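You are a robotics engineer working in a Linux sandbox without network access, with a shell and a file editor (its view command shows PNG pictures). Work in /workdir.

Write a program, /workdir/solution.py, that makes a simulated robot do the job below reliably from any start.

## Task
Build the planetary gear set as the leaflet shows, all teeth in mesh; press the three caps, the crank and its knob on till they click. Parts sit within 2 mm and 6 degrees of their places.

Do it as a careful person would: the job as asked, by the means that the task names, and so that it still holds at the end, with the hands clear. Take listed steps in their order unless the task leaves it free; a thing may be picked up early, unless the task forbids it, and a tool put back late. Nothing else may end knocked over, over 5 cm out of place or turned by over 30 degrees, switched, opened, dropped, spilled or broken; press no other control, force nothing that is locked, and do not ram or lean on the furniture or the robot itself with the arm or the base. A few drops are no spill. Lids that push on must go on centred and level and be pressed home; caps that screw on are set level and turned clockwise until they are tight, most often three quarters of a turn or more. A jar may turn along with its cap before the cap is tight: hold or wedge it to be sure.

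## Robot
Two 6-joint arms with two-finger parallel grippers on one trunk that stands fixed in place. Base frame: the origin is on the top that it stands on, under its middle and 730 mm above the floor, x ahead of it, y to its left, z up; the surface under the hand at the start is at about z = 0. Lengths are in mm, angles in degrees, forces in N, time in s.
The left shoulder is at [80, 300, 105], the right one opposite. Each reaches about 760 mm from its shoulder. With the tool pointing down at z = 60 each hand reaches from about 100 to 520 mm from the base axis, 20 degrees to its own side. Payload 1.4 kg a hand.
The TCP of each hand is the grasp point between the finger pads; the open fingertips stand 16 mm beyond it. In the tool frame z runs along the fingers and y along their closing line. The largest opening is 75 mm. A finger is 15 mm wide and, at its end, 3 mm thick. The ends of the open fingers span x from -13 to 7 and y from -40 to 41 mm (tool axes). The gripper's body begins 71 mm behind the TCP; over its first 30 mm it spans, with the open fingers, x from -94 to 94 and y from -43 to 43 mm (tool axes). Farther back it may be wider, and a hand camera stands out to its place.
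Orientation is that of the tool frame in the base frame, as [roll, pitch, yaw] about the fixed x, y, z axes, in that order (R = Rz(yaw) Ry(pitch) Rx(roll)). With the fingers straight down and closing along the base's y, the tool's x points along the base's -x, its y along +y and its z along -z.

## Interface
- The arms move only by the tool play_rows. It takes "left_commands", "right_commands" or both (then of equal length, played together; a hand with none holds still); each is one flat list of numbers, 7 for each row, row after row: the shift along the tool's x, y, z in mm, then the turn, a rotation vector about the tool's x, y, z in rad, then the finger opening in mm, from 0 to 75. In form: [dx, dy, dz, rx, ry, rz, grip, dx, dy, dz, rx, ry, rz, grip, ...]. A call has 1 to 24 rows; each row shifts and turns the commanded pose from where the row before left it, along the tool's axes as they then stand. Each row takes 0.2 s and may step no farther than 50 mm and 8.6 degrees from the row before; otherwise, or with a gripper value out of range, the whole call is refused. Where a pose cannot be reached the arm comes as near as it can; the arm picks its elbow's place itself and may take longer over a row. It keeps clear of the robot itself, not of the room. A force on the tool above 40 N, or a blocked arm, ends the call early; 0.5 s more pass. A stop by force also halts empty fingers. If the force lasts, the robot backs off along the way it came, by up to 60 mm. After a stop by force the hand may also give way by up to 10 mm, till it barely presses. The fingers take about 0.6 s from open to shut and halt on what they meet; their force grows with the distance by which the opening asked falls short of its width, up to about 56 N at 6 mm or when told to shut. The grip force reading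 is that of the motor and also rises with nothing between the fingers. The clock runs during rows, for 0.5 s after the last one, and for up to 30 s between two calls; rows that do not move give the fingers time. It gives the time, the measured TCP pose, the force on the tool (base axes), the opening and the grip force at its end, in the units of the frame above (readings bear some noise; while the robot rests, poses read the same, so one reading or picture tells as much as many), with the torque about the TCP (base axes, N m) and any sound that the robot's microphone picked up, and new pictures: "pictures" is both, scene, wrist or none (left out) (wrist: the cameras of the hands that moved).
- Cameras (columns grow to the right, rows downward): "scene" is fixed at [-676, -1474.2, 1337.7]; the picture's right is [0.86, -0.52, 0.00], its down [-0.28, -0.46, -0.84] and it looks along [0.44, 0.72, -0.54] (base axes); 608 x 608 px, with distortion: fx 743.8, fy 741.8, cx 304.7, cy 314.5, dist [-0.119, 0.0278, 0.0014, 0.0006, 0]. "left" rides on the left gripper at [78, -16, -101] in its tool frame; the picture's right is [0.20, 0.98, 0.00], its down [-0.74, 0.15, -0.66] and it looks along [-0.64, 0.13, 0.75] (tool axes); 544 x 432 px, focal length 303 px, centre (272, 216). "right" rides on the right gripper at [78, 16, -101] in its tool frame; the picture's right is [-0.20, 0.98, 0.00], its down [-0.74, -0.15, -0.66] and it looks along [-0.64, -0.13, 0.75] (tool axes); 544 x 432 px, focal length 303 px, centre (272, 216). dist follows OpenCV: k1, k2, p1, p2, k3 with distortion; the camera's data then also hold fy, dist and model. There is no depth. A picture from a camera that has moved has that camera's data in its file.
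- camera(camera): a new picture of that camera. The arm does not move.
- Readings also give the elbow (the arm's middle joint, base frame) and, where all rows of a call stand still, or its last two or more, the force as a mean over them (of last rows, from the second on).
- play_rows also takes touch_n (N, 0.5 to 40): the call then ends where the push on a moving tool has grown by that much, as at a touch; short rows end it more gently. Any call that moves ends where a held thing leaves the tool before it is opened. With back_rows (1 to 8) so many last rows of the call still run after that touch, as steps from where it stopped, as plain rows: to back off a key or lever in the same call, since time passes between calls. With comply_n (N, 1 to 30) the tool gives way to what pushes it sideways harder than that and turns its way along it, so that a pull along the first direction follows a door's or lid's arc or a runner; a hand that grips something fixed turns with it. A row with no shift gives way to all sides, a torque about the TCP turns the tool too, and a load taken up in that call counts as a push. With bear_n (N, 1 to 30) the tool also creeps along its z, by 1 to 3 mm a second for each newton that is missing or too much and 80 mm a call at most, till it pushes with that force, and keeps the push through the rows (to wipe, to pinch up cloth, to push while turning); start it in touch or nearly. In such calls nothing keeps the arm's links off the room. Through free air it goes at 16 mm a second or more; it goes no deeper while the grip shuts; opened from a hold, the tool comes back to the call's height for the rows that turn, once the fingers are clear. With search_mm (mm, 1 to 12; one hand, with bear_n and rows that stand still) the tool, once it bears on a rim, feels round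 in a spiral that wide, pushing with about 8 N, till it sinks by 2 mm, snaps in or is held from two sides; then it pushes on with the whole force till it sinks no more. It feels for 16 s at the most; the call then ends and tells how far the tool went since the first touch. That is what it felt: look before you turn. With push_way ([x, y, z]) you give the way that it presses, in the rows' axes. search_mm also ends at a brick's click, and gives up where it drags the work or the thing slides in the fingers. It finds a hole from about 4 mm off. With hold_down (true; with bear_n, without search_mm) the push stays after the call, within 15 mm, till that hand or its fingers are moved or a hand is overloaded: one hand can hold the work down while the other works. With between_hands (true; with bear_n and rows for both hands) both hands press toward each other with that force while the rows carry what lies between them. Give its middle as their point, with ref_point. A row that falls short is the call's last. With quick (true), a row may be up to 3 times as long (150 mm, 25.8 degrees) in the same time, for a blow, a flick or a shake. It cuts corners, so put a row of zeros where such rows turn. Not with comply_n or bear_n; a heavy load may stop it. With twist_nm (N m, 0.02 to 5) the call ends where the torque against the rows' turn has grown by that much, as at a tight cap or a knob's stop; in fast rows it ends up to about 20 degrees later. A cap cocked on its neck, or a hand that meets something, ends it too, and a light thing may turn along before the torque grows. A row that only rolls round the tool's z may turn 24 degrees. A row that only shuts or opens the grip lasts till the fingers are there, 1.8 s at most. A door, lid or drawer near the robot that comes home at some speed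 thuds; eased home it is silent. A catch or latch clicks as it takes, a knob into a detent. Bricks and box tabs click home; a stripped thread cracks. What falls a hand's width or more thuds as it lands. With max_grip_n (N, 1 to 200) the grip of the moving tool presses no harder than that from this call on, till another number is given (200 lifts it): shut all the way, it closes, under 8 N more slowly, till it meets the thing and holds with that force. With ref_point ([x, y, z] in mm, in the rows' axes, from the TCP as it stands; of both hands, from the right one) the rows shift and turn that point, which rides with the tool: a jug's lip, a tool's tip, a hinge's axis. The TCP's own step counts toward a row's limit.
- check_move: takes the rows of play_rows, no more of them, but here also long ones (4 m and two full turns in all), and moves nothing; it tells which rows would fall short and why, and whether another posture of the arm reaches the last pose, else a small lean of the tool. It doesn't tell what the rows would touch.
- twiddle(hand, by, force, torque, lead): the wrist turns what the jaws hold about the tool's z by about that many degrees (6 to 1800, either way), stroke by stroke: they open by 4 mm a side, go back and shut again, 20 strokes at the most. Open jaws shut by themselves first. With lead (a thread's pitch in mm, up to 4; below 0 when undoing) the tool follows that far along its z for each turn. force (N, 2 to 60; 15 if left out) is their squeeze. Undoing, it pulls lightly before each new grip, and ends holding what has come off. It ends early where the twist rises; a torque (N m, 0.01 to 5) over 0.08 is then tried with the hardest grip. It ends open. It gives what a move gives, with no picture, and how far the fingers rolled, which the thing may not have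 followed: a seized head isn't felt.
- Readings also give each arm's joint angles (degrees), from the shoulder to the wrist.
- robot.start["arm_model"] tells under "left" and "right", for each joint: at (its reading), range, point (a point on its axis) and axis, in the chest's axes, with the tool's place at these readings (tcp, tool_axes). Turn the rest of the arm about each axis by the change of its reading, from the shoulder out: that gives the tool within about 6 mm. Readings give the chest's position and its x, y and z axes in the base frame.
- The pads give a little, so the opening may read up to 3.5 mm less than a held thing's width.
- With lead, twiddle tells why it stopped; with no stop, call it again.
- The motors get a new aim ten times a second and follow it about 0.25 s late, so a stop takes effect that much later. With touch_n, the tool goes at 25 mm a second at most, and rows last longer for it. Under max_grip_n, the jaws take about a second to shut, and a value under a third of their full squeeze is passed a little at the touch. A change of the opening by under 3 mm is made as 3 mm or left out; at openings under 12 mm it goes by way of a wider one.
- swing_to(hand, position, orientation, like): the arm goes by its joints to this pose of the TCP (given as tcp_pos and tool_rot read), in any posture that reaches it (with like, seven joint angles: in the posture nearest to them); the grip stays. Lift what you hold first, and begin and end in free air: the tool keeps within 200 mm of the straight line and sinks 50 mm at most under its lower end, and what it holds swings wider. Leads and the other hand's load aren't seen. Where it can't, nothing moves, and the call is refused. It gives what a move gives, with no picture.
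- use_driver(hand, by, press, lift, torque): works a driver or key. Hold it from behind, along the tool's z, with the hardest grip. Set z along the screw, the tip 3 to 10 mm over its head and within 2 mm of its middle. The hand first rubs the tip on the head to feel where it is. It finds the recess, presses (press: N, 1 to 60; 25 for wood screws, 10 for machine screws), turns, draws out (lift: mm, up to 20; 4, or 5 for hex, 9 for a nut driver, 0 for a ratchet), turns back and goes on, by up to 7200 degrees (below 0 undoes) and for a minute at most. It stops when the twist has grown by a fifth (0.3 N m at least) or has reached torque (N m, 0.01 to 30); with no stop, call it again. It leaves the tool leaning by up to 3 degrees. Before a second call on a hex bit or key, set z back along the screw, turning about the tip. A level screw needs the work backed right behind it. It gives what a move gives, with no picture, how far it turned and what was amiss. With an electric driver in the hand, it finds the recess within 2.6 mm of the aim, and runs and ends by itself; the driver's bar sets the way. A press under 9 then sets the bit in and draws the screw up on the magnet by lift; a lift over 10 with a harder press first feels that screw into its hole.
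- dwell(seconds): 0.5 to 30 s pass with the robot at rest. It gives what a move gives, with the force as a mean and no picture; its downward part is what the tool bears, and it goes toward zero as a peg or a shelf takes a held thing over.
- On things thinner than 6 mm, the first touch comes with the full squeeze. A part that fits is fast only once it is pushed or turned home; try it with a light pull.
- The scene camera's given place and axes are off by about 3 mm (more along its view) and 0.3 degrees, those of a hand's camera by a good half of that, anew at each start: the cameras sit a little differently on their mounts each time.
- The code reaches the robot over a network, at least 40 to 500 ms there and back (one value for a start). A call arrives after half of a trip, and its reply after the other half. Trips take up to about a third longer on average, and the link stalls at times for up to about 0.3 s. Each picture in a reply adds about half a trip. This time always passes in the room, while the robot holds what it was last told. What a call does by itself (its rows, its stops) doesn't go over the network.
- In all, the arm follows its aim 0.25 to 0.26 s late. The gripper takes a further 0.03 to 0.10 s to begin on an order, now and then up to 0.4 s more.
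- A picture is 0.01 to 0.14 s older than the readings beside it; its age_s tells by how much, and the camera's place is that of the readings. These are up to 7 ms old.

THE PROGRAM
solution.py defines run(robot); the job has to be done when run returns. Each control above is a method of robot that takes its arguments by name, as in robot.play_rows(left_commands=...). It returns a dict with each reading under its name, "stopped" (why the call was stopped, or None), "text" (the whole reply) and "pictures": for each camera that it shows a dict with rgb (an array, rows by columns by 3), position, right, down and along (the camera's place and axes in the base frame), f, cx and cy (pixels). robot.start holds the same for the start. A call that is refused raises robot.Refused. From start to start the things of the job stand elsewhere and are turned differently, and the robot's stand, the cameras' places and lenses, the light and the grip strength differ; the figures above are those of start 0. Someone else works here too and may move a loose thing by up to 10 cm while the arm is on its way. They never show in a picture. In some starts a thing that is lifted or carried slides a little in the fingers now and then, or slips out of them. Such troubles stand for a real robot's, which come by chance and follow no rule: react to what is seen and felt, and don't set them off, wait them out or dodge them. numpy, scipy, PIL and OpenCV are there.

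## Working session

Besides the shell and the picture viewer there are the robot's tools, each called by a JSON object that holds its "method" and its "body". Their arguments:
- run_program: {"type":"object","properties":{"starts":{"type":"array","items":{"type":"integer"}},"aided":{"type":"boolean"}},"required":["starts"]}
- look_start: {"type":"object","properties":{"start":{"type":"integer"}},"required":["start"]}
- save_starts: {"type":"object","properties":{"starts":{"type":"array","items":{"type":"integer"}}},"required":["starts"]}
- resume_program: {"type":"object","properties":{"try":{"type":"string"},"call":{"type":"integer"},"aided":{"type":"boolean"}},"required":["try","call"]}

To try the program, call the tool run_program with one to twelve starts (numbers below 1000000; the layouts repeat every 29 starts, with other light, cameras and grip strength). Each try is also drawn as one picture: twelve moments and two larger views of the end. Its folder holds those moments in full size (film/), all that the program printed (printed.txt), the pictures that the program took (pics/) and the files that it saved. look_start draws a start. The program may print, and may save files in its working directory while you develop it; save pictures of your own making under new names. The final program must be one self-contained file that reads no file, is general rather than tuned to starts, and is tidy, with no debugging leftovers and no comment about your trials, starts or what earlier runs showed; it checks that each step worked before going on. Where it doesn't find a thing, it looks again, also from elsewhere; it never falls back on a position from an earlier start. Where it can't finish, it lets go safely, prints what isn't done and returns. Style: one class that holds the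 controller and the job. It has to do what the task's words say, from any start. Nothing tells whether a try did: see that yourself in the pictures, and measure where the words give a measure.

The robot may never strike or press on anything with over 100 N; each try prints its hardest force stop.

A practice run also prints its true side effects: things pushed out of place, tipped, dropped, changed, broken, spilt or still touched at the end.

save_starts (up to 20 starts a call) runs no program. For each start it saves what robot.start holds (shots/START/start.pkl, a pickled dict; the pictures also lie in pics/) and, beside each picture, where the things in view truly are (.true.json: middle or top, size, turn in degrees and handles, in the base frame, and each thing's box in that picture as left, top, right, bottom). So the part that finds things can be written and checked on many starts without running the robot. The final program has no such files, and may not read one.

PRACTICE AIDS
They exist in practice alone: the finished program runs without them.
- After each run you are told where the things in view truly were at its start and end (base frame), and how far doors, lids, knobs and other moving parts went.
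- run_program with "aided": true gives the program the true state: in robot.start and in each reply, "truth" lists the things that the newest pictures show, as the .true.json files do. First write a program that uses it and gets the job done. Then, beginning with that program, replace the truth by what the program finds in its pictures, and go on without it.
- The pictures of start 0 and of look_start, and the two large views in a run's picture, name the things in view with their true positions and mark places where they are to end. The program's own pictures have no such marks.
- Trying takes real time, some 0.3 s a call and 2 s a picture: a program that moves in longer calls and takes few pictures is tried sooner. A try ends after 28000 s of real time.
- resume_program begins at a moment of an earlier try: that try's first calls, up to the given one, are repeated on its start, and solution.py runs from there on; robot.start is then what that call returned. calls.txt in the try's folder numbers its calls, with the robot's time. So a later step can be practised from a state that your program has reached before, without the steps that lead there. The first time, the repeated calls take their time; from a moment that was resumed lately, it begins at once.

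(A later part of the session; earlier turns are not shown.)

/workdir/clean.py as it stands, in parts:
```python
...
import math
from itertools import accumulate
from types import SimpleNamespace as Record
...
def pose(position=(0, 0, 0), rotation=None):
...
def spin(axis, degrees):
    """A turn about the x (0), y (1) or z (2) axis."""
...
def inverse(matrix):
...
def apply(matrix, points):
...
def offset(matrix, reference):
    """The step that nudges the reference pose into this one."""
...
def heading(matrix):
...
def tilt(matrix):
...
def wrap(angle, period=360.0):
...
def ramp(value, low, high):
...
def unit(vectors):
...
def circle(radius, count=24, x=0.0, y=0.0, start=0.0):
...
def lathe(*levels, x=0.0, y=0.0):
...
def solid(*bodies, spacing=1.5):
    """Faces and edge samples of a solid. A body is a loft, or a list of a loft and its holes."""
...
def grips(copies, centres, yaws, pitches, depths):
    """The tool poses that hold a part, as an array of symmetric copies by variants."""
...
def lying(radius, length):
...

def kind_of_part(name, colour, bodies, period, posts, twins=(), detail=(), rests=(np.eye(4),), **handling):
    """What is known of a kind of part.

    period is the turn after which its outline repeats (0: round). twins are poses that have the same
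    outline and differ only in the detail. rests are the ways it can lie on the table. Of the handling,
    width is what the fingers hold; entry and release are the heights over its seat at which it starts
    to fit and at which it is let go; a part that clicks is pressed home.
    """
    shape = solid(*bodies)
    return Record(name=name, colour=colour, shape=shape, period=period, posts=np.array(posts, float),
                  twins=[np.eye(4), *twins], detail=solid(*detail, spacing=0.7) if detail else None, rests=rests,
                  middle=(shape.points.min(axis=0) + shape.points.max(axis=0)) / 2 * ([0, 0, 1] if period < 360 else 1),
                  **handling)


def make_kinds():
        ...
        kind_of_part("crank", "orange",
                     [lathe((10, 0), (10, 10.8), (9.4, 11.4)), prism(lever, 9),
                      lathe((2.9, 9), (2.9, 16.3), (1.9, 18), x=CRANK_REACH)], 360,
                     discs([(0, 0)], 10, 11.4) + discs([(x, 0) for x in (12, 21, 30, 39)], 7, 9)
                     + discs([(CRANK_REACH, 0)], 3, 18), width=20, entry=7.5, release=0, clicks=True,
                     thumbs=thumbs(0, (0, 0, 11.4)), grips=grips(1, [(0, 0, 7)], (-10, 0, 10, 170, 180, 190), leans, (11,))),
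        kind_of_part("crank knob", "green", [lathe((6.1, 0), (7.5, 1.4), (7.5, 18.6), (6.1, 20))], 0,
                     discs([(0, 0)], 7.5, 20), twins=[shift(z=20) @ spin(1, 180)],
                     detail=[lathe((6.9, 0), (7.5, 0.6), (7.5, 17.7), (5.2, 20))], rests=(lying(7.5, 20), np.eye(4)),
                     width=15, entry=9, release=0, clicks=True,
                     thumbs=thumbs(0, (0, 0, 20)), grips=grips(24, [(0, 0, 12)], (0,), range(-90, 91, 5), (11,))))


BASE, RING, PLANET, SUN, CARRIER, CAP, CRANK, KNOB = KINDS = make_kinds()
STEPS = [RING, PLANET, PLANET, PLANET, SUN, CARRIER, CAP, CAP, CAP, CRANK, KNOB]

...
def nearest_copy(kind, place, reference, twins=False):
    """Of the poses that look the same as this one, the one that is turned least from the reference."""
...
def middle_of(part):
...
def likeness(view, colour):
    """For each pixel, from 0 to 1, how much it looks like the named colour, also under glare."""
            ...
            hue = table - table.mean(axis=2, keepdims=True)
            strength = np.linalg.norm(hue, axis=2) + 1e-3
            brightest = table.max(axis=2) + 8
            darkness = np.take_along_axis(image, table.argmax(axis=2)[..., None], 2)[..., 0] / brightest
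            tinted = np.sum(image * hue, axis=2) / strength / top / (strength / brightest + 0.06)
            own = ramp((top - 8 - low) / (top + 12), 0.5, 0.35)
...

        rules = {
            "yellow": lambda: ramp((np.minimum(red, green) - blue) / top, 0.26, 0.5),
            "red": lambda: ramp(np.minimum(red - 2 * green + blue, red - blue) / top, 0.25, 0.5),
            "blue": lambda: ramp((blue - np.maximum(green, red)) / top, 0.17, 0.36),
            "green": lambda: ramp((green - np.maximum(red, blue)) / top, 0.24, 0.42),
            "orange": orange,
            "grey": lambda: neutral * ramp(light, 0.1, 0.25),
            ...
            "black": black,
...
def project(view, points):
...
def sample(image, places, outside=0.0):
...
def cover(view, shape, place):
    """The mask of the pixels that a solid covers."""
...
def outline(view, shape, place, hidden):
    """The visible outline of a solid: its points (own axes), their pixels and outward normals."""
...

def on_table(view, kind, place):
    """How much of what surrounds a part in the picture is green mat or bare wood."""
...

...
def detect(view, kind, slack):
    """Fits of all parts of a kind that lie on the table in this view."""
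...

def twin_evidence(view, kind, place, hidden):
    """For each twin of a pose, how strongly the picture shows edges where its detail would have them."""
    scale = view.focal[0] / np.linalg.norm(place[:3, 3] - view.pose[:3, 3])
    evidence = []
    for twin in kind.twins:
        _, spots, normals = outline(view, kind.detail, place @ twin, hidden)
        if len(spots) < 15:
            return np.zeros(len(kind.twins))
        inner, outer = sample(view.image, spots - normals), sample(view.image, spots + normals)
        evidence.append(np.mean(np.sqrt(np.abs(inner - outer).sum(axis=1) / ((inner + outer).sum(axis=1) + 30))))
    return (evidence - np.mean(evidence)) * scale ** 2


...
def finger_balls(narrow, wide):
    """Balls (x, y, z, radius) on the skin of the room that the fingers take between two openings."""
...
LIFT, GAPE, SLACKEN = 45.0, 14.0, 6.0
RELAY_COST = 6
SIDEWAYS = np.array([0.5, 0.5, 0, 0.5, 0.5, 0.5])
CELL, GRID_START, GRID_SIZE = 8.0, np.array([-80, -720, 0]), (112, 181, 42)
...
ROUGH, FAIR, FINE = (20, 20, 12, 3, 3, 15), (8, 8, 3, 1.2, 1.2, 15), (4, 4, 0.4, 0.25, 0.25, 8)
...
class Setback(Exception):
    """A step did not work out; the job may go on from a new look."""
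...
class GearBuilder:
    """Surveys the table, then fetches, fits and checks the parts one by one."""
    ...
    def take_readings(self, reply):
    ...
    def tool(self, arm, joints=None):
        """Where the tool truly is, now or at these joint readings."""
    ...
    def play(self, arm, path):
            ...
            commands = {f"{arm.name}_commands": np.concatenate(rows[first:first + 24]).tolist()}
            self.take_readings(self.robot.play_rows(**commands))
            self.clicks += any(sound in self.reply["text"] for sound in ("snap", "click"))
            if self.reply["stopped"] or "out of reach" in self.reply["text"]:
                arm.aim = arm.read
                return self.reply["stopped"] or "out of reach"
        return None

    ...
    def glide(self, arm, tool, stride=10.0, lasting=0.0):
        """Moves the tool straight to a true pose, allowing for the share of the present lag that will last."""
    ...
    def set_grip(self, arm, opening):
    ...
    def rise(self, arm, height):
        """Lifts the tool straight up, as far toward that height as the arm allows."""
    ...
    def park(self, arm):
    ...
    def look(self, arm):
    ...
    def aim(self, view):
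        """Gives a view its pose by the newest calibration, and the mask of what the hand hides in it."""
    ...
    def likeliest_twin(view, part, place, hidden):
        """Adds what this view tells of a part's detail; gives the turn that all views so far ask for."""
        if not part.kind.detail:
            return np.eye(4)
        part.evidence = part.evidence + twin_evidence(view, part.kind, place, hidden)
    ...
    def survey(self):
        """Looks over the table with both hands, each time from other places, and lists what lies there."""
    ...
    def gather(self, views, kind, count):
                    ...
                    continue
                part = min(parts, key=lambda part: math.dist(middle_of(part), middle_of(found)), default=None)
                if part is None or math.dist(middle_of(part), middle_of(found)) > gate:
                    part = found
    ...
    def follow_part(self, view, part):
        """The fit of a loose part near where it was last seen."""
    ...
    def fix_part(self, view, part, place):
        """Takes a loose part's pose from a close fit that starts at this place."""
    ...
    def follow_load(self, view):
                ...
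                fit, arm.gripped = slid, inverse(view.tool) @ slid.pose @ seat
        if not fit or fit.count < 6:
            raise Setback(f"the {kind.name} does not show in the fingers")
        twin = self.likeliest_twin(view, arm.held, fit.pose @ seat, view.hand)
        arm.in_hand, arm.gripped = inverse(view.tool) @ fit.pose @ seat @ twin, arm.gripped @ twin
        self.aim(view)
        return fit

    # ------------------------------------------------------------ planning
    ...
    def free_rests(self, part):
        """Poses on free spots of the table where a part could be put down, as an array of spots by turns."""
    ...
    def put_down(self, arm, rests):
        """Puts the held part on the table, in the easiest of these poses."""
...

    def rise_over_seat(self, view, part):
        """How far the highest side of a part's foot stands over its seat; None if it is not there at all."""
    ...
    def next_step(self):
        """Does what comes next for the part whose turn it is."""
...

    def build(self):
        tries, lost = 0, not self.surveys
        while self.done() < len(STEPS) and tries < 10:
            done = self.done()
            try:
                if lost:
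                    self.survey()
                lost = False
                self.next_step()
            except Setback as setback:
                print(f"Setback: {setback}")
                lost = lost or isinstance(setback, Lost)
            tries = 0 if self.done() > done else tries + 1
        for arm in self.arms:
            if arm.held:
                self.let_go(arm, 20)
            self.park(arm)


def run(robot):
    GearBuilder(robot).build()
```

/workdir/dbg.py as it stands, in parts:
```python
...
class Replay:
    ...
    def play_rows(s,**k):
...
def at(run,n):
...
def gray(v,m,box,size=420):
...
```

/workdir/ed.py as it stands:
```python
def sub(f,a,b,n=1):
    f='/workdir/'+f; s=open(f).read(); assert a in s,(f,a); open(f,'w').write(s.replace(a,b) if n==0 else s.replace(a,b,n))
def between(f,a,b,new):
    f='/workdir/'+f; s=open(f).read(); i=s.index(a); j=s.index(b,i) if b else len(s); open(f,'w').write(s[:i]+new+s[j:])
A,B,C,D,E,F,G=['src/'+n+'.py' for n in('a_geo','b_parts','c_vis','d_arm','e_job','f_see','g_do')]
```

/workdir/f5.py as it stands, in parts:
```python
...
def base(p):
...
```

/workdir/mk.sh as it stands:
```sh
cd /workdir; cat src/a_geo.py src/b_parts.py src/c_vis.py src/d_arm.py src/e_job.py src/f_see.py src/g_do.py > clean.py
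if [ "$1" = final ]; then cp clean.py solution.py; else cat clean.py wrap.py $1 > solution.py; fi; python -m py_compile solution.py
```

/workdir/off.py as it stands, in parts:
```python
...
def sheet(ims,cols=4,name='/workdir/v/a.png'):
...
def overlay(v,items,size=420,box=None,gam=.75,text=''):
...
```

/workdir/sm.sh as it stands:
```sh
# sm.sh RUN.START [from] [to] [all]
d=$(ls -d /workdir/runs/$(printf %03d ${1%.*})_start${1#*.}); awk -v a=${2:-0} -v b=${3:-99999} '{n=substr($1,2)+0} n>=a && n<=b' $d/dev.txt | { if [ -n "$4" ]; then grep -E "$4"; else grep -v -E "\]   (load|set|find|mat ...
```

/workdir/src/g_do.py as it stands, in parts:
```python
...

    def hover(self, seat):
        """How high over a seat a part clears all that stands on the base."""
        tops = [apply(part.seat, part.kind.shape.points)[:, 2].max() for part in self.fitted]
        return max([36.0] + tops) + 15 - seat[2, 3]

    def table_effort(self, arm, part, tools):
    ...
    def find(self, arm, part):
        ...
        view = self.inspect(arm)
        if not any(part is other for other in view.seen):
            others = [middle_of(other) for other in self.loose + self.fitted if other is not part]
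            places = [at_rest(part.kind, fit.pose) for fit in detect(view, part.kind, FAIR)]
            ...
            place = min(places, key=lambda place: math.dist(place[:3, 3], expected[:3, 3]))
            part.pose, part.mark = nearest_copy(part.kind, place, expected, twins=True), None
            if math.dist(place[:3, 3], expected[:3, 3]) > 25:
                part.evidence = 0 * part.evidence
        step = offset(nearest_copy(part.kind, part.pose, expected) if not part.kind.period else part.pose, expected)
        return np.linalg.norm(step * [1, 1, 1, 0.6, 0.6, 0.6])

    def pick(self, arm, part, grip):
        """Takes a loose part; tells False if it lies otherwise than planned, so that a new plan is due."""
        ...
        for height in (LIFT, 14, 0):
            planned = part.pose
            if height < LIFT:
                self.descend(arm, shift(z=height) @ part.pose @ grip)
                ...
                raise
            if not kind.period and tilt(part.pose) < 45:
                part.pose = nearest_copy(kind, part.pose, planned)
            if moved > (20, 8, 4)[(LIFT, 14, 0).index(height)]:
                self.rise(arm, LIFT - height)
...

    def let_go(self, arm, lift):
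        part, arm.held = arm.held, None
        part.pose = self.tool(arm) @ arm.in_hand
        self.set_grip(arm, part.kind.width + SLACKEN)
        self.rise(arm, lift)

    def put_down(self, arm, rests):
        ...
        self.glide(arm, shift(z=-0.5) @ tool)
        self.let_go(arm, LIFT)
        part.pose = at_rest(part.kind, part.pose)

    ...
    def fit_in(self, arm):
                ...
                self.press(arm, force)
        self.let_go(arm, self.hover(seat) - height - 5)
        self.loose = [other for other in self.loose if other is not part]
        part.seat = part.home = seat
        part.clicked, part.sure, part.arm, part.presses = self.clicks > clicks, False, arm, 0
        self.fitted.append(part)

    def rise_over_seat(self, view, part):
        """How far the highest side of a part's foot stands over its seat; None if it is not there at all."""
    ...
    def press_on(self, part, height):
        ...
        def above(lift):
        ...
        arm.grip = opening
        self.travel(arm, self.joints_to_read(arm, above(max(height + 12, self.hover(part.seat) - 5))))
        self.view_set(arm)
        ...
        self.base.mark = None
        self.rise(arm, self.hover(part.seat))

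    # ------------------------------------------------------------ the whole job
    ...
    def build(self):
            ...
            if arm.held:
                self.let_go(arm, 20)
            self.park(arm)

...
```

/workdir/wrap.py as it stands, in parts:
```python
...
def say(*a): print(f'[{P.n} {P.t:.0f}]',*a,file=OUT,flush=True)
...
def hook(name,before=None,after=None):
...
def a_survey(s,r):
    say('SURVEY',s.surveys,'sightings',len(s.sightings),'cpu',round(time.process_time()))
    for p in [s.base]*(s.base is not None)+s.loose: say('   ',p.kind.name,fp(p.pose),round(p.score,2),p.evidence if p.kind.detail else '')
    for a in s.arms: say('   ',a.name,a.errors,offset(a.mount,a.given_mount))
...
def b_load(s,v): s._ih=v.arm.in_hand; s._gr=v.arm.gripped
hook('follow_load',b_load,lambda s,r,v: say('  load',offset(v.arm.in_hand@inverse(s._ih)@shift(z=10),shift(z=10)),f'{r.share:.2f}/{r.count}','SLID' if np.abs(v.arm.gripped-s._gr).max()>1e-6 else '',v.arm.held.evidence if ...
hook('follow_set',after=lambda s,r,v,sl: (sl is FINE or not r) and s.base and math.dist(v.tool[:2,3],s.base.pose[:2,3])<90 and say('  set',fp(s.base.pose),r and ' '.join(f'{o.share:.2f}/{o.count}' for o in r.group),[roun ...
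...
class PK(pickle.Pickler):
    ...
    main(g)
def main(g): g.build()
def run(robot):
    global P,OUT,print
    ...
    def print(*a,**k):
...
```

View /workdir/v/a.png

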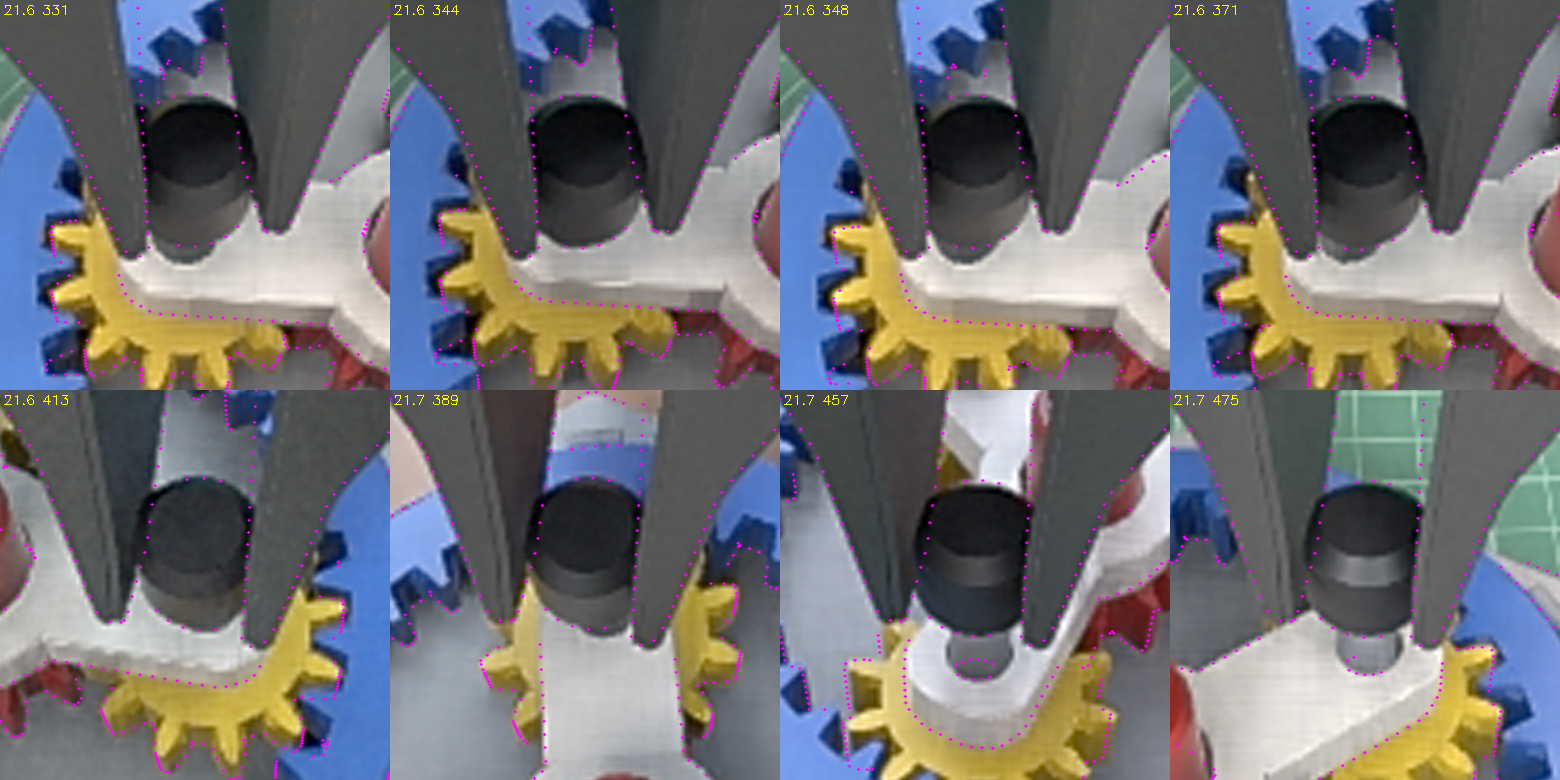

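```bash
cd /workdir && cat > e1.py <<'E'
exec(open('/workdir/ed.py').read())
sub(B,'''def kind_of_part(name, colour, bodies, period, posts, twins=(), detail=(), rests=(np.eye(4),), **handling):''','''def kind_of_part(name, colour, bodies, period, posts, twins=(), detail=(), rests=(np.eye(4),), **handling):''')
sub(B,"    shape = solid(*bodies)\n","    shape = solid(*bodies, spacing=1.5 if period else 0.8)\n")
sub(B,'''                     detail=[lathe((6.9, 0), (7.5, 0.6), (7.5, 17.7), (5.2, 20))], rests=(lying(7.5, 20), np.eye(4)),
                     width=15, entry=9, release=0, clicks=True,
                     thumbs=thumbs(0, (0, 0, 20)), grips=grips(24, [(0, 0, 12)], (0,), range(-90, 91, 5), (11,))))''','''                     rests=(lying(7.5, 20), np.eye(4)), width=15, entry=9, release=0, clicks=True,
                     thumbs=thumbs(0, (0, 0, 20)), grips=grips(24, [(0, 0, 14)], (0,), range(-90, 91, 5), (11,))))''')
sub(C,'''        rules = {
''','''        def knob_green():
            behind = np.clip((table[..., 1] - table[..., 2]) / (table.max(axis=2) + 8), 0, 0.16)
            return ramp((green - blue) / top - behind, 0.07, 0.28) * ramp((green - red) / top, 0.08, 0.3)

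        rules = {
''')
sub(C,'''lambda: ramp((green - np.maximum(red, blue)) / top, 0.24, 0.42),''','knob_green,')
sub(C,'''def on_table(view''','''def filled(view, kind, place):
    """How much of the room that a part would take in the picture has its colour."""
    inside = (cover(view, kind.shape, place) > 0) & (view.hidden < 0.5)
    return likeness(view, kind.colour)[inside].sum() / max(50, inside.sum())


def on_table(view''')
sub(C,'''def twin_evidence(view, kind, place, hidden):
    """For each twin of a pose, how strongly the picture shows edges where its detail would have them."""
    scale = view.focal[0] / np.linalg.norm(place[:3, 3] - view.pose[:3, 3])
    evidence = []
    for twin in kind.twins:
        _, spots, normals = outline(view, kind.detail, place @ twin, hidden)
        if len(spots) < 15:
            return np.zeros(len(kind.twins))
        inner, outer = sample(view.image, spots - normals), sample(view.image, spots + normals)
        evidence.append(np.mean(np.sqrt(np.abs(inner - outer).sum(axis=1) / ((inner + outer).sum(axis=1) + 30))))
    return (evidence - np.mean(evidence)) * scale ** 2
''','''def bore_evidence(view, place, hidden):
    """Above zero if the knob's foot shows its dark bore at this pose, below if it is seen to be closed."""
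    facing = unit(place[:3, 3] - view.pose[:3, 3]) @ place[:3, 2]
    inner, outer = (project(view, apply(place, np.c_[circle(radius), np.zeros(24)])) for radius in (1.5, 4.3))
    if facing < 0.3 or sample(hidden, inner, 1.0).max() > 0.1:
        return 0.0
    inner, outer = (sample(view.image[..., 1], spots) + 5 for spots in (inner, outer))
    return (facing - 0.3) * np.clip(math.log(np.median(outer) / np.percentile(inner, 15)) - 0.2, -0.3, 0.3)


def detail_evidence(view, kind, place, hidden):
    """How strongly the picture shows edges where a part's detail has them; NaN if that is hidden."""
    _, spots, normals = outline(view, kind.detail, place, hidden)
    if len(spots) < 15:
        return np.nan
    inner, outer = sample(view.image, spots - normals), sample(view.image, spots + normals)
    return np.mean(np.sqrt(np.abs(inner - outer).sum(axis=1) / ((inner + outer).sum(axis=1) + 30)))


def twin_evidence(view, kind, place, hidden):
    """How much this picture speaks for each twin of a pose; near pictures count for more."""
    scale = view.focal[0] / np.linalg.norm(place[:3, 3] - view.pose[:3, 3])
    evidence = np.array([bore_evidence(view, place @ twin, hidden) if kind is KNOB
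                         else detail_evidence(view, kind, place @ twin, hidden) for twin in kind.twins])
    return np.nan_to_num(evidence - evidence.mean()) * scale ** 2
''')
sub(F,"        if not part.kind.detail:\n","        if len(part.kind.twins) == 1:\n")
sub(F,'''                part = min(parts, key=lambda part: math.dist(middle_of(part), middle_of(found)), default=None)
''','''                alike = [part for part in parts if abs(part.pose[2, 2]) == abs(found.pose[2, 2]).round()]
                part = min(alike, key=lambda part: math.dist(middle_of(part), middle_of(found)), default=None)
''')
sub(F,'''if abs(part.pose[2, 2]) == abs(found.pose[2, 2]).round()]''','''if abs(part.pose[2, 2] ** 2 - found.pose[2, 2] ** 2) < 0.5]''')
sub(F,'''        if not fit or fit.count < 6:
            raise Setback(f"the {kind.name} does not show in the fingers")
        twin = self.likeliest_twin(view, arm.held, fit.pose @ seat, view.hand)
        arm.in_hand, arm.gripped = inverse(view.tool) @ fit.pose @ seat @ twin, arm.gripped @ twin
        self.aim(view)
        return fit
''','''        if fit and fit.count >= 6:
            twin = self.likeliest_twin(view, arm.held, fit.pose @ seat, view.hand)
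            arm.in_hand, arm.gripped = inverse(view.tool) @ fit.pose @ seat @ twin, arm.gripped @ twin
            self.aim(view)
        return fit
''')
sub(G,'''        if not any(part is other for other in view.seen):
            others =''','''        if any(part is other for other in view.seen):
            pass
        elif filled(view, part.kind, part.pose) > 0.5:
            self.fix_part(view, part, part.pose)
        else:
            others =''')
sub(G,'''            part.pose, part.mark = nearest_copy(part.kind, place, expected, twins=True), None
            if math.dist(place[:3, 3], expected[:3, 3]) > 25:
                part.evidence = 0 * part.evidence
        step = offset(nearest_copy(part.kind, part.pose, expected) if not part.kind.period else part.pose, expected)
        return np.linalg.norm(step * [1, 1, 1, 0.6, 0.6, 0.6])
''','''            part.pose, part.mark = nearest_copy(part.kind, place, expected, twins=True), None
            part.evidence = 0 * part.evidence
            self.fix_part(view, part, part.pose)
        if not part.kind.period:
            part.pose = nearest_copy(part.kind, part.pose, expected)
        return np.linalg.norm(offset(part.pose, expected) * [1, 1, 1, 0.6, 0.6, 0.6])
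''')
sub(G,'''            planned = part.pose
''','')
sub(G,'''            if not kind.period and tilt(part.pose) < 45:
                part.pose = nearest_copy(kind, part.pose, planned)
''','')
sub(G,'''    def hover(self, seat):
        """How high over a seat a part clears all that stands on the base."""
        tops = [apply(part.seat, part.kind.shape.points)[:, 2].max() for part in self.fitted]
        return max([36.0] + tops) + 15 - seat[2, 3]
''','''    def top(self):
        """The height of all that stands on the base."""
        return max([36.0] + [apply(part.seat, part.kind.shape.points)[:, 2].max() for part in self.fitted])

    def hover(self, seat):
        """How high over its seat a part is clear of the set."""
        return self.top() + 15 - seat[2, 3]
''')
sub(G,'''    def let_go(self, arm, lift):
        part, arm.held = arm.held, None
        part.pose = self.tool(arm) @ arm.in_hand
        self.set_grip(arm, part.kind.width + SLACKEN)
        self.rise(arm, lift)
''','''    def let_go(self, arm):
        part, arm.held = arm.held, None
        part.pose = self.tool(arm) @ arm.in_hand
        self.set_grip(arm, part.kind.width + SLACKEN)

    def withdraw(self, arm):
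        """Lifts the fingers clear of the set."""
        lowest = apply(self.tool(arm), finger_balls(0, arm.opening)[:, :3])[:, 2].min()
        self.rise(arm, max(self.top() + 10 - lowest, 5))
''')
sub(G,'''        self.let_go(arm, LIFT)
''','''        self.let_go(arm)
        self.rise(arm, LIFT)
''')
sub(G,'''        self.let_go(arm, self.hover(seat) - height - 5)
''','''        self.let_go(arm)
''')
sub(G,'''        self.fitted.append(part)
''','''        self.fitted.append(part)
        self.withdraw(arm)
''')
sub(G,'''        self.rise(arm, self.hover(part.seat))
''','''        self.withdraw(arm)
''')
sub(G,'''above(max(height + 12, self.hover(part.seat) - 5))''','''above(max(height, 0) + self.top() + 12 - tools[0, 0, 2, 3] + 15 - part.seat[2, 3])''')
sub(G,'''                self.let_go(arm, 20)
''','''                self.let_go(arm)
''')
s=open('wrap.py').read().replace("if p.kind.detail else","if len(p.kind.twins)>1 else").replace("if v.arm.held.kind.detail else","if len(v.arm.held.kind.twins)>1 else").replace("f'{r.share:.2f}/{r.count}','SLID'","r and f'{r.share:.2f}/{r.count}','SLID'"); open('wrap.py','w').write(s)
E
python e1.py; grep -n "above(max" src/g_do.py
```

```text
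317:        self.travel(arm, self.joints_to_read(arm, above(max(height, 0) + self.top() + 12 - tools[0, 0, 2, 3] + 15 - part.seat[2, 3])))
```

```bash
cd /workdir && python - <<'E'
exec(open('/workdir/ed.py').read())
sub(G,'''above(max(height, 0) + self.top() + 12 - tools[0, 0, 2, 3] + 15 - part.seat[2, 3])''','''above(self.hover(part.seat) - 5)''')
E
sh mk.sh; cat > k2.py <<'E'
import dbg
from dbg import *
L=[('21.3',[523,527,533,599,608]),('21.5',[492,497,509,526,531]),('21.6',[477,480,483,626]),('21.7',[559,617,728])]
ims=[]
for r,ns in L:
    for n in ns:
        g,arm=at(r,n); dbg.OUT=open('/dev/null','w'); v=g.look(arm)
        k=[p for p in g.loose if p.kind is KNOB][0]
        fit=g.follow_part(v,k) if not arm.held else None
        det=detect(v,KNOB,FAIR)
        pl=fit.pose if fit else det[0].pose if det else v.tool@arm.in_hand if arm.held else k.pose
        faces='bore' if unit(pl[:3,3]-v.pose[:3,3])@pl[:3,2]>0 else 'top'
        print(r,n,fit and (round(fit.share,2),round(fit.score,2)),[(round(d.score,2),round(tilt(d.pose))) for d in det],'fill %.2f'%filled(v,KNOB,pl),'assumed facing',faces,twin_evidence(v,KNOB,pl,v.hand).round(2))
        c=project(v,apply(pl,KNOB.middle)); bx=np.r_[c-30,c+30]
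        ims.append(overlay(v,[(KNOB.shape,pl,v.hand)],170,bx,text=str(n))); ims.append(overlay(gray(v,likeness(v,'green'),bx),[(KNOB.shape,pl,v.hand)],170,bx))
sheet(ims,8)
E
python k2.py
```

```text
21.3 523 None [(np.float64(0.94), 90)] fill 0.84 assumed facing bore [0. 0.]
21.3 527 (np.float64(1.0), np.float64(0.95)) [(np.float64(0.95), 90)] fill 0.93 assumed facing top [-0.18  0.18]
21.3 533 (np.float64(0.99), np.float64(0.87)) [(np.float64(0.87), 92)] fill 0.82 assumed facing top [-0.27  0.27]
21.3 599 (np.float64(1.0), np.float64(0.93)) [(np.float64(0.94), 90)] fill 0.91 assumed facing top [-0.04  0.04]
21.3 608 (np.float64(1.0), np.float64(0.86)) [(np.float64(0.86), 91)] fill 0.79 assumed facing top [-0.3  0.3]
21.5 492 (np.float64(1.0), np.float64(0.96)) [(np.float64(0.96), 90)] fill 0.93 assumed facing top [-0.16  0.16]
21.5 497 (np.float64(1.0), np.float64(0.88)) [(np.float64(0.88), 90)] fill 0.85 assumed facing top [-0.31  0.31]
21.5 509 (np.float64(0.86), np.float64(0.78)) [(np.float64(0.79), 90)] fill 0.90 assumed facing top [ 0.07 -0.07]
21.5 526 (np.float64(1.0), np.float64(0.85)) [(np.float64(0.85), 89)] fill 0.80 assumed facing top [-0.2  0.2]
21.5 531 (np.float64(0.6), np.float64(0.42)) [(np.float64(0.41), 90)] fill 0.66 assumed facing top [-0.3  0.3]
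21.6 477 (np.float64(0.96), np.float64(0.79)) [(np.float64(0.79), 90)] fill 0.79 assumed facing top [ 0.13 -0.13]
21.6 480 (np.float64(0.85), np.float64(0.61)) [(np.float64(0.62), 90)] fill 0.68 assumed facing top [ 0.2 -0.2]
21.6 483 (np.float64(0.59), np.float64(0.36)) [(np.float64(0.38), 90)] fill 0.62 assumed facing top [ 0.28 -0.28]
21.6 626 (np.float64(0.93), np.float64(0.87)) [(np.float64(0.88), 90)] fill 0.89 assumed facing top [-0.29  0.29]
21.7 559 (np.float64(0.99), np.float64(0.92)) [(np.float64(0.92), 90)] fill 0.87 assumed facing top [ 0.04 -0.04]
21.7 617 (np.float64(0.9), np.float64(0.75)) [(np.float64(0.76), 89)] fill 0.77 assumed facing top [-0.35  0.35]
21.7 728 None [] fill 0.00 assumed facing top [ 0.26 -0.26]
```

View /workdir/v/a.png

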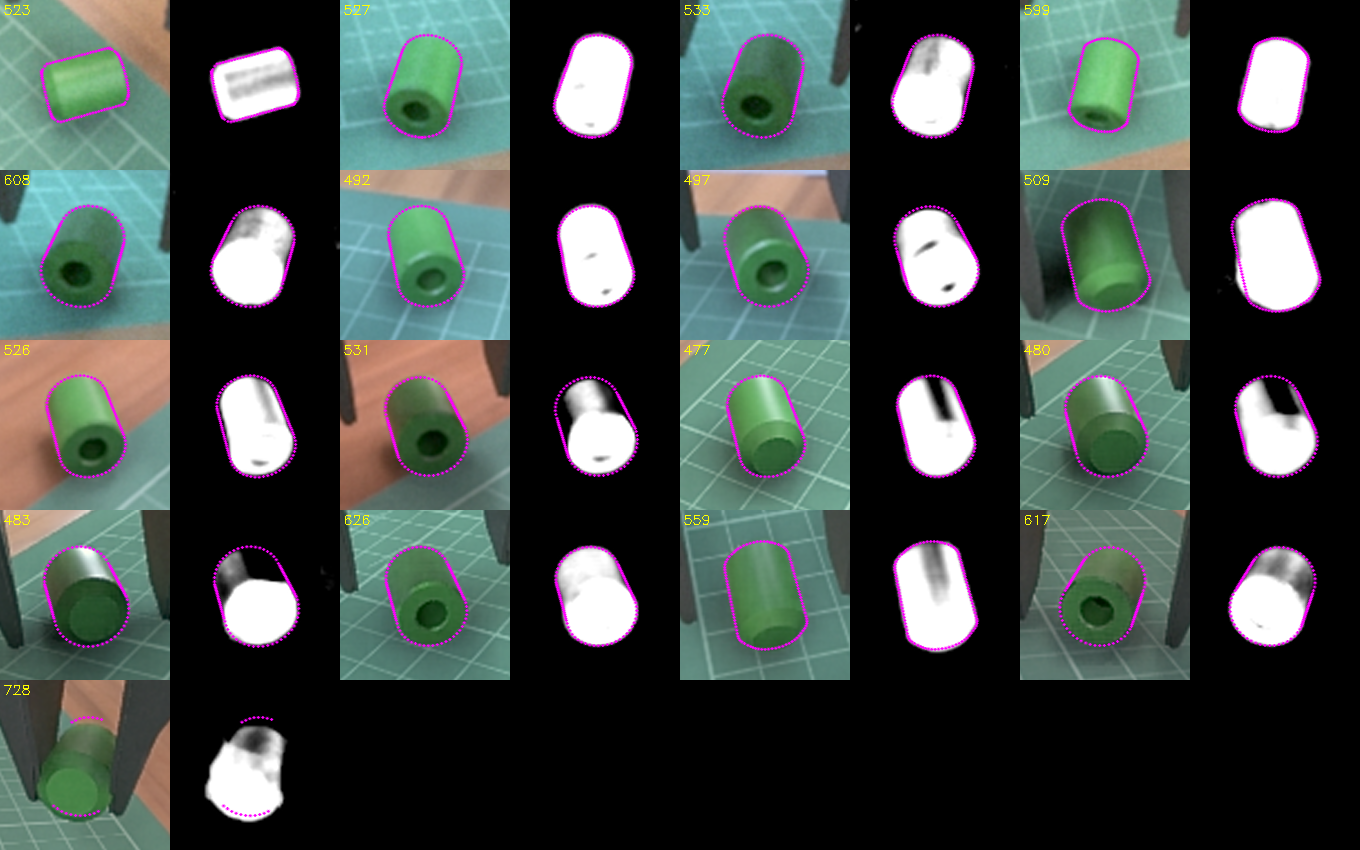

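```bash
cd /workdir && cat > rs.sh <<'E'
# rs.sh RUN.START N [extra]: build to resume from state N
d=$(ls -d /workdir/runs/$(printf %03d ${1%.*})_start${1#*.}); f=$d/state$2.pkl; ls $f || ls $d | grep state | tr '\n' ' '
echo "RESUME='$f'" > x_res.py; [ -n "$3" ] && cat $3 >> x_res.py; sh mk.sh x_res.py
E
cat > x_k.py <<'E'
def main(g):
    for p in g.loose:
        if p.kind is KNOB: p.evidence=p.evidence*0
    g.build()
E
sh rs.sh 21.7 549 x_k.py
```

```text
/workdir/runs/021_start7/state549.pkl
```

{"method": "resume_program", "body": {"try": "021_start7", "call": 549}}

```text
start 7: the program ran to its end; ended at 816 s after 65 calls; force stops 0; side effects: none; picture: runs/022_start7/film.png
truly, at the start (base frame, mm): gear base middle [421.0, 206.0, 18.0], turned 1.0 degrees; ring gear middle [140.0, 46.0, 6.0], turned 82.0 degrees; planet gear middle [381.0, -53.0, 6.0], turned -88.0 degrees; planet gear middle [315.0, -227.0, 6.0], turned -170.0 degrees; planet gear middle [501.0, -264.0, 6.0], turned 4.0 degrees; sun gear middle [281.0, -31.0, 21.0], turned 178.0 degrees; planet carrier middle [239.0, 266.0, 4.0], turned 114.0 degrees; pin cap middle [424.0, -76.0, 6.0], turned -95.0 degrees; pin cap middle [359.0, -253.0, 6.0], turned 12.0 degrees; crank arm middle [222.0, -269.0, 9.0], turned -153.0 degrees; crank knob middle [239.0, -136.0, 7.0], turned 89.0 degrees; square stem middle [435.0, -380.0, 60.0], turned -90.0 degrees; vise head middle [340.0, -355.0, 23.0], turned -98.0 degrees; brass sleeve middle [350.0, -425.0, 18.0], turned -82.0 degrees; rotary crank middle [267.0, -369.0, 12.0], turned -80.0 degrees; knurled nut middle [270.0, -450.0, 7.0], turned 90.0 degrees
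truly, at the end (base frame, mm): gear base middle [421.0, 206.0, 18.0], turned 1.0 degrees; ring gear middle [422.0, 206.0, 15.0], turned -159.0 degrees; planet gear middle [421.0, 236.0, 15.0], turned 73.0 degrees; planet gear middle [396.0, 190.0, 15.0], turned 75.0 degrees; planet gear middle [448.0, 191.0, 15.0], turned -107.0 degrees; planet carrier middle [416.0, 202.0, 25.0], turned 121.0 degrees; pin cap middle [421.0, 236.0, 36.0], turned -100.0 degrees; pin cap middle [396.0, 190.0, 36.0], turned -92.0 degrees; pin cap middle [448.0, 191.0, 36.0], turned 179.0 degrees; crank arm middle [440.0, 208.0, 52.0], turned 5.0 degrees; crank knob middle [459.0, 210.0, 63.0], turned -121.0 degrees; knurled nut middle [270.0, -450.0, 7.0], turned 90.0 degrees; rotary crank middle [267.0, -369.0, 12.0], turned -80.0 degrees; brass sleeve middle [350.0, -425.0, 18.0], turned -82.0 degrees; vise head middle [340.0, -355.0, 23.0], turned -98.0 degrees; jaw shaft middle [255.0, -580.0, 24.0], turned 90.0 degrees
```

```bash
cd /workdir; W=170 sh sm.sh 22.7 0 9999 "PLAN|find|>>|load|lowered|lined|press|SEAT|snap|wiggle"
```

```text
[549 0] PLAN crank knob (252.7,-127.5,7.5 h-91.5 t90.0) right (252,-143,18 yaw89 pitch-0) rest (288.5,-5.2,7.5 h148.5 t90.0)
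[553 727]   find (253.4,-128.3,7.5 h-91.5 t90.0) moved 1.1 [ 0.02 -0.02]
[557 730]   find (253.4,-128.1,7.5 h-91.5 t90.0) moved 0.2 [ 0.08 -0.08]
[560 732]   find (253.6,-127.7,7.5 h-91.5 t90.0) moved 0.4 [ 0.16 -0.16]
[563 735]   load [ 0.4  -0.17  0.18 -0.02  1.14  0.12] 0.71/17  [ 0.26 -0.26]
[566 744]   load [-0.01  0.08  0.14  0.03  0.44  0.46] 0.92/22  [ 0.38 -0.38]
[572 751] PLAN crank knob (288.6,-5.5,7.5 h147.9 t90.0) left (271,5,16 yaw-32 pitch30)
[577 768]   find (288.9,-4.8,7.5 h147.9 t90.0) moved 0.8 [ 0.51 -0.51]
[582 772]   find (289.2,-5.1,7.5 h147.9 t90.0) moved 0.6 [ 0.68 -0.68]
[585 775]   find (289.4,-4.7,7.5 h147.9 t90.0) moved 0.5 [ 0.9 -0.9]
[589 779]   load [ 0.44  0.15  0.07 -0.02  0.73  0.23] 0.74/14  [ 1.12 -1.12]
[592 786]   load [ 0.02 -0.12  0.03 -0.    0.03 -0.93] 0.95/18  [ 1.34 -1.34]
[596 790]   load [ 0.07 -0.02 -0.03  0.03 -0.49  0.71] 0.79/15  [ 1.55 -1.55]
[603 796]   lined (2.2,-38.2,50.5 h-27.3) (471,198,82 yaw-117 pitch-60) [-0.28 -0.09 10.89  0.19  0.25  0.15]
[606 799]   lowered 0.6 [-0.36  0.79  0.74  0.06 -0.31 -0.18]
[607 802]       [] 11 z 63.1 F [2.0, -1.0, 21.0] o 13.7  heard: snap
[609 804]   press 20 F [1.93, -0.51, 20.7] peak [ 0.3 -1.2 -7.9] after [ 0.9  0.  -0.9  0.2  0.2 -0.4] SNAP
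[612 807] SEAT crank knob -0.5 True
```

View /workdir/runs/022_start7/film.png

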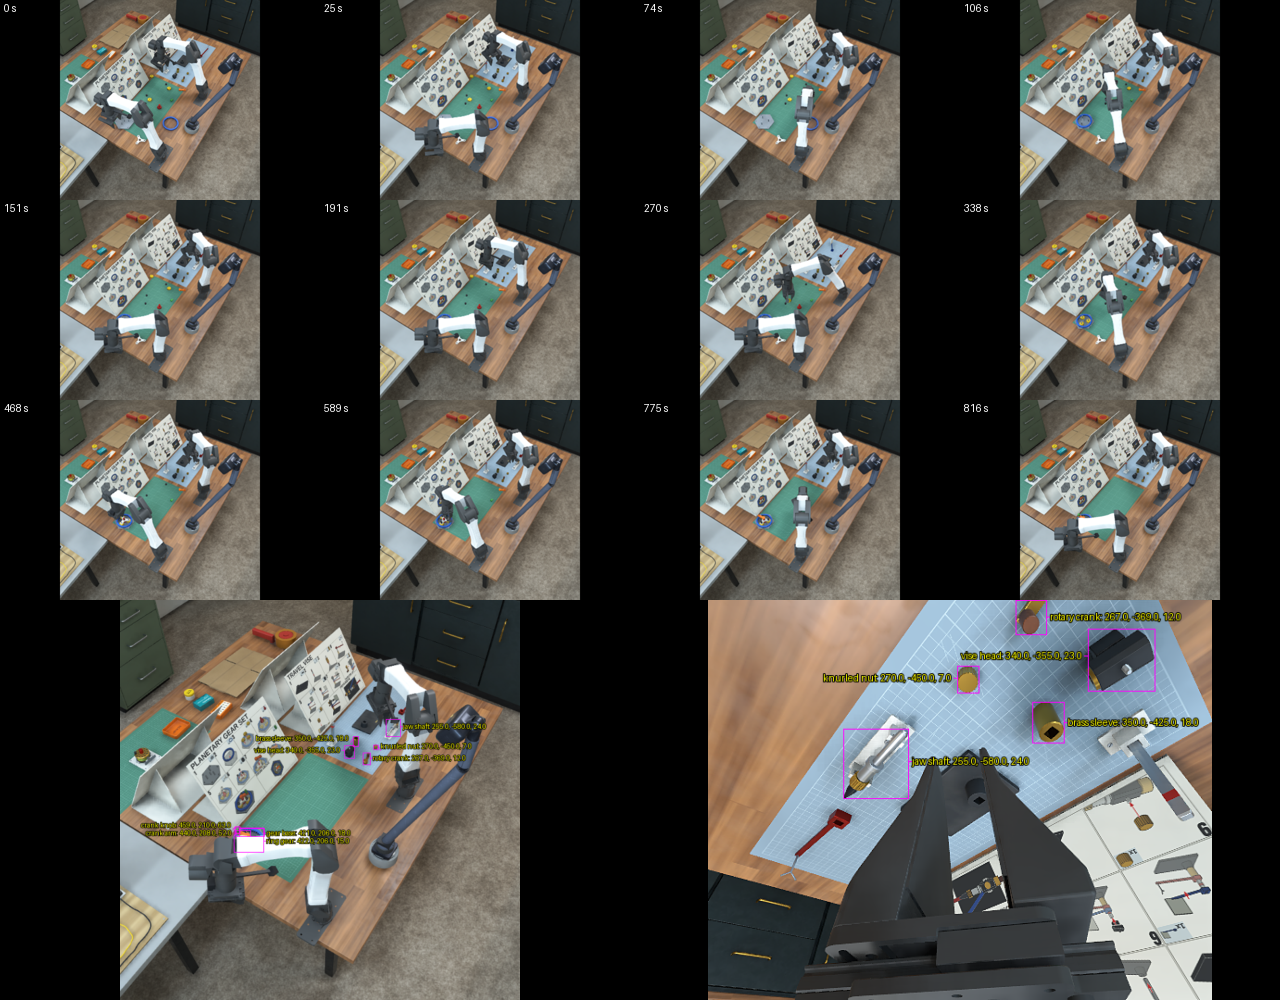

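```bash
cd /workdir; grep -c SLID runs/01[5-9]*/dev.txt runs/02*/dev.txt | tr '\n' ' '; grep -h -E "slipped|thud|left the|moved" runs/01[5-9]*/dev.txt runs/02*/dev.txt | grep -v find | head; grep SLID runs/021*/dev.txt | cut -c6-130 | head -30; for s in 3 5 6 7; do W=120 sh sm.sh 21.$s 0 9999 "find" | awk '{for(i=1;i<=NF;i++) if($i=="moved" && $(i+1)>12) print}' | head -5; done
```

```text
runs/016_start3/dev.txt:0 runs/017_start3/dev.txt:1 runs/017_start5/dev.txt:0 runs/017_start6/dev.txt:1 runs/017_start7/dev.txt:0 runs/018_start3/dev.txt:0 runs/019_start3/dev.txt:1 runs/019_start5/dev.txt:0 runs/019_start6/dev.txt:0 runs/019_start7/dev.txt:2 runs/020_start3/dev.txt:0 runs/021_start3/dev.txt:1 runs/021_start5/dev.txt:1 runs/021_start6/dev.txt:1 runs/021_start7/dev.txt:3 runs/022_start7/dev.txt:0 [4 11] (0, 0, 4) F [1.36 0.01 5.  ] q-c [-0.01 -0.59 -0.45  0.77 -0.04 -0.01] tau [ 0.08 -1.19 -1.35 -0.07 -0.04 -0.03] kp [-638.  116.  171.   -5.   63.  247.] moved [ 0.4  0.1 -0.6  0.  -0.1  0. ]
[5 13] (0, 0, 10) F [1.87 0.09 9.92] q-c [-0.01 -1.51 -1.2   2.2  -0.1  -0.01] tau [ 0.02 -2.27 -2.38  0.08 -0.01  0.02] kp [-195.   86.  114.    2.    6. -165.] moved [ 0.4  0.1 -0.9  0.  -0.1  0. ]
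[6 16] (0, 0, 20) F [ 1.26  0.   19.38] q-c [ 0.08 -2.9  -2.55  4.64 -0.11  0.18] tau [ 0.05 -4.27 -3.86  0.68 -0.1  -0.  ] kp [35. 85. 87.  8. 49. -0.] moved [ 0.6 -0.1 -1.6  0.1  0.   0.1]
[7 18] (0, 0, 26) F [-0.36  0.25 24.54] q-c [ 0.04 -3.92 -3.18  5.94 -0.17  0.24] tau [-0.06 -5.29 -4.27  1.27 -0.   -0.02] kp [-80.  77.  77.  12.   0.  -6.] moved [ 0.5  0.  -2.   0.1 -0.1  0.2]
[8 20] (3, 0, 20) F [ 4.09  0.05 19.13] q-c [ 0.05 -3.26 -3.17  0.37 -0.42  0.21] tau [ 0.08 -4.51 -4.84 -0.05 -0.15  0.06] kp [96. 79. 87. -7. 21. 16.] moved [-0.6  0.5 -1.5  0.2  0.1  0.1]
[9 22] (0, 3, 20) F [ 1.13  2.04 17.96] q-c [-0.5  -3.06 -2.54  4.06  2.38 -0.73] tau [-0.45 -4.01 -3.69  0.54  0.41 -0.09] kp [51. 75. 83.  8. 10.  7.] moved [ 0.3 -1.5 -1.4 -0.5 -0.1 -0. ]
[10 24] (0, 0, 10) F [-1.06 -0.07  9.15] q-c [-0.01 -1.56 -1.14  2.08 -0.1   0.19] tau [-0.01 -1.91 -1.28  0.68 -0.02 -0.  ] kp [87. 70. 65. 19. 14. -1.] moved [ 0.6  0.  -1.   0.  -0.2  0.2]
[11 26] (0, 0, 0) F [ 0.29 -0.34 -0.52] q-c [-0.01 -0.18  0.25 -0.27  0.01  0.19] tau [ 0.07  0.1   0.02 -0.07 -0.05  0.04] kp [-505.  -32.    4.   16. -303.   11.] moved [-0.1 -0.1 -0.3  0.  -0.2  0.2]
[16 38] (0, 0, 4) F [-0.35 -0.36  4.03] q-c [-0.09 -0.64 -0.66 -0.49  0.08  0.04] tau [ 0.1  -1.08 -0.82  0.05 -0.01 -0.05] kp [-62.  97.  72.  -6. -10. -68.] moved [-0.4  0.3 -1.  -0.1  0.1  0.1]
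[17 40] (0, 0, 10) F [0.41 1.29 9.73] q-c [ 0.09 -1.97 -1.43 -1.32  0.3   0.21] tau [-0.3  -2.74 -2.66 -0.34  0.13  0.  ] kp [-190.   80.  107.   15.   24.    1.] moved [-0.7 -0.6 -1.6  0.   0.1  0.1]
021_start3/dev.txt:[41 75]   load [-0.59  0.13 -0.63 -0.35  0.25 -4.74] 0.97/418 SLID 
021_start5/dev.txt:[513 790]   load [  -7.92   -0.15    1.96    0.05 -178.32    0.01] 1.00/13 SLID [ 0.16 -0.16]
021_start6/dev.txt:[43 78]   load [-0.46  0.4   0.2  -0.5   0.71 -3.72] 0.97/453 SLID 
021_start7/dev.txt:[46 79]   load [ 0.44  0.12 -0.17 -0.17  0.07 -5.59] 0.95/440 SLID 
021_start7/dev.txt:[572 749]   load [ -7.47  -0.11   1.57  -2.25 179.84   0.04] 1.00/13 SLID [ 0.27 -0.27]
021_start7/dev.txt:[660 870]   load [ -2.25  -0.07   3.96  -1.75 179.98   0.06] 0.60/6 SLID [ 0.07 -0.07]
[523 722]   find (280.6,115.5,7.5 h-118.5 t90.0) moved 55.8 [ 0.01 -0.01]
[596 865]   find (282.7,116.9,7.5 h61.4 t90.0) moved 56.0 [ 0.02 -0.02]
[497 764]   find (300.0,-249.1,7.5 h-66.9 t90.0) moved 106.9 [ 0.06 -0.06]
[300 420]   find (269.2,215.0 h-31.1) moved 70.0 
[435 605]   find (393.4,-300.2 h-105.4) moved 130.0 
[616 952]   find (258.8,-61.1,7.5 h43.8 t90.0) moved 56.2 [ 0.02 -0.02]
[628 968]   find (243.3,-46.7,7.5 h-45.6 t90.0) moved 109.8 [ 0.04 -0.04]
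```

```bash
cd /workdir && cat > e1.py <<'E'
exec(open('/workdir/ed.py').read())
between(G,'    def build(self):','def run(robot)','''    def build(self):
        """Works through the steps; gives up after many tries in a row that bring no part home."""
        tries, lost = 0, not self.surveys
        while self.done() < len(STEPS) and tries < PATIENCE:
            done = self.done()
            try:
                if lost:
                    self.survey()
                lost = False
                self.next_step()
            except Setback as setback:
                print(f"Setback: {setback}.")
                lost = lost or isinstance(setback, Lost)
            tries = 0 if self.done() > done else tries + 1

    def finish(self):
        """Puts down what is still held, takes the hands away and tells how far the job got."""
        for arm in self.arms:
            with suppress(Setback):
                if arm.held:
                    self.put_down(arm, self.free_rests(arm.held).reshape(-1, 4, 4))
            if arm.held:
                self.let_go(arm)
            with suppress(Setback):
                self.park(arm)
        missing = [part.kind.name for part in self.fitted if not part.sure or part.kind.clicks and not part.clicked]
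        missing += [kind.name for kind in STEPS[len(self.fitted):]]
        print(f"Not done: {', '.join(missing)}." if missing else "The gear set is built.")


''')
sub(G,'''    GearBuilder(robot).build()
''','''    builder = GearBuilder(robot)
    try:
        builder.build()
    finally:
        builder.finish()
''')
sub(A,"from itertools","from contextlib import suppress\nfrom itertools")
sub(E,"RELAY_COST = 6\n","RELAY_COST, PATIENCE = 6, 14\n")
sub(E,'''            self.take_readings(self.robot.play_rows(**commands))
            self.clicks''','''            try:
                self.take_readings(self.robot.play_rows(**commands))
            except self.robot.Refused as refusal:
                arm.aim = arm.read
                return str(refusal)
            self.clicks''')
sub(G,'''        self.let_go(arm)
        self.loose = [other''','''        if kind is KNOB and self.clicks > clicks:
            seat = self.turn_crank(arm) @ seat
        self.let_go(arm)
        self.loose = [other''')
sub(G,'''    def rise_over_seat(''','''    def turn_crank(self, arm):
        """Takes the crank by its knob to where the leaflet has it; gives that turn, in the base's axes."""
        angle = -wrap(heading(self.fitted[-1].seat) + 90, 120)
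        if abs(angle) < 2:
            return np.eye(4)
        self.glide(arm, self.base.pose @ spin(2, angle) @ inverse(self.base.pose) @ self.tool(arm), 1.5, SIDEWAYS)
        for part in self.fitted:
            part.seat = part.seat @ spin(2, angle * GEARING.get(part.kind.name, 0))
        return spin(2, angle)

    def rise_over_seat(''')
sub(B,"STEPS = [","GEARING = {CRANK.name: 1, SUN.name: 1, PLANET.name: -1, RING.name: -1 / 3}\nSTEPS = [")
s=open('wrap.py').read().replace("def main(g): g.build()","hook('turn_crank',after=lambda s,r,a: say('  turned',round(heading(r),1)))\ndef main(g): g.build(); g.finish()"); open('wrap.py','w').write(s)
E
python e1.py; sh mk.sh
```

```text
(no output)
```

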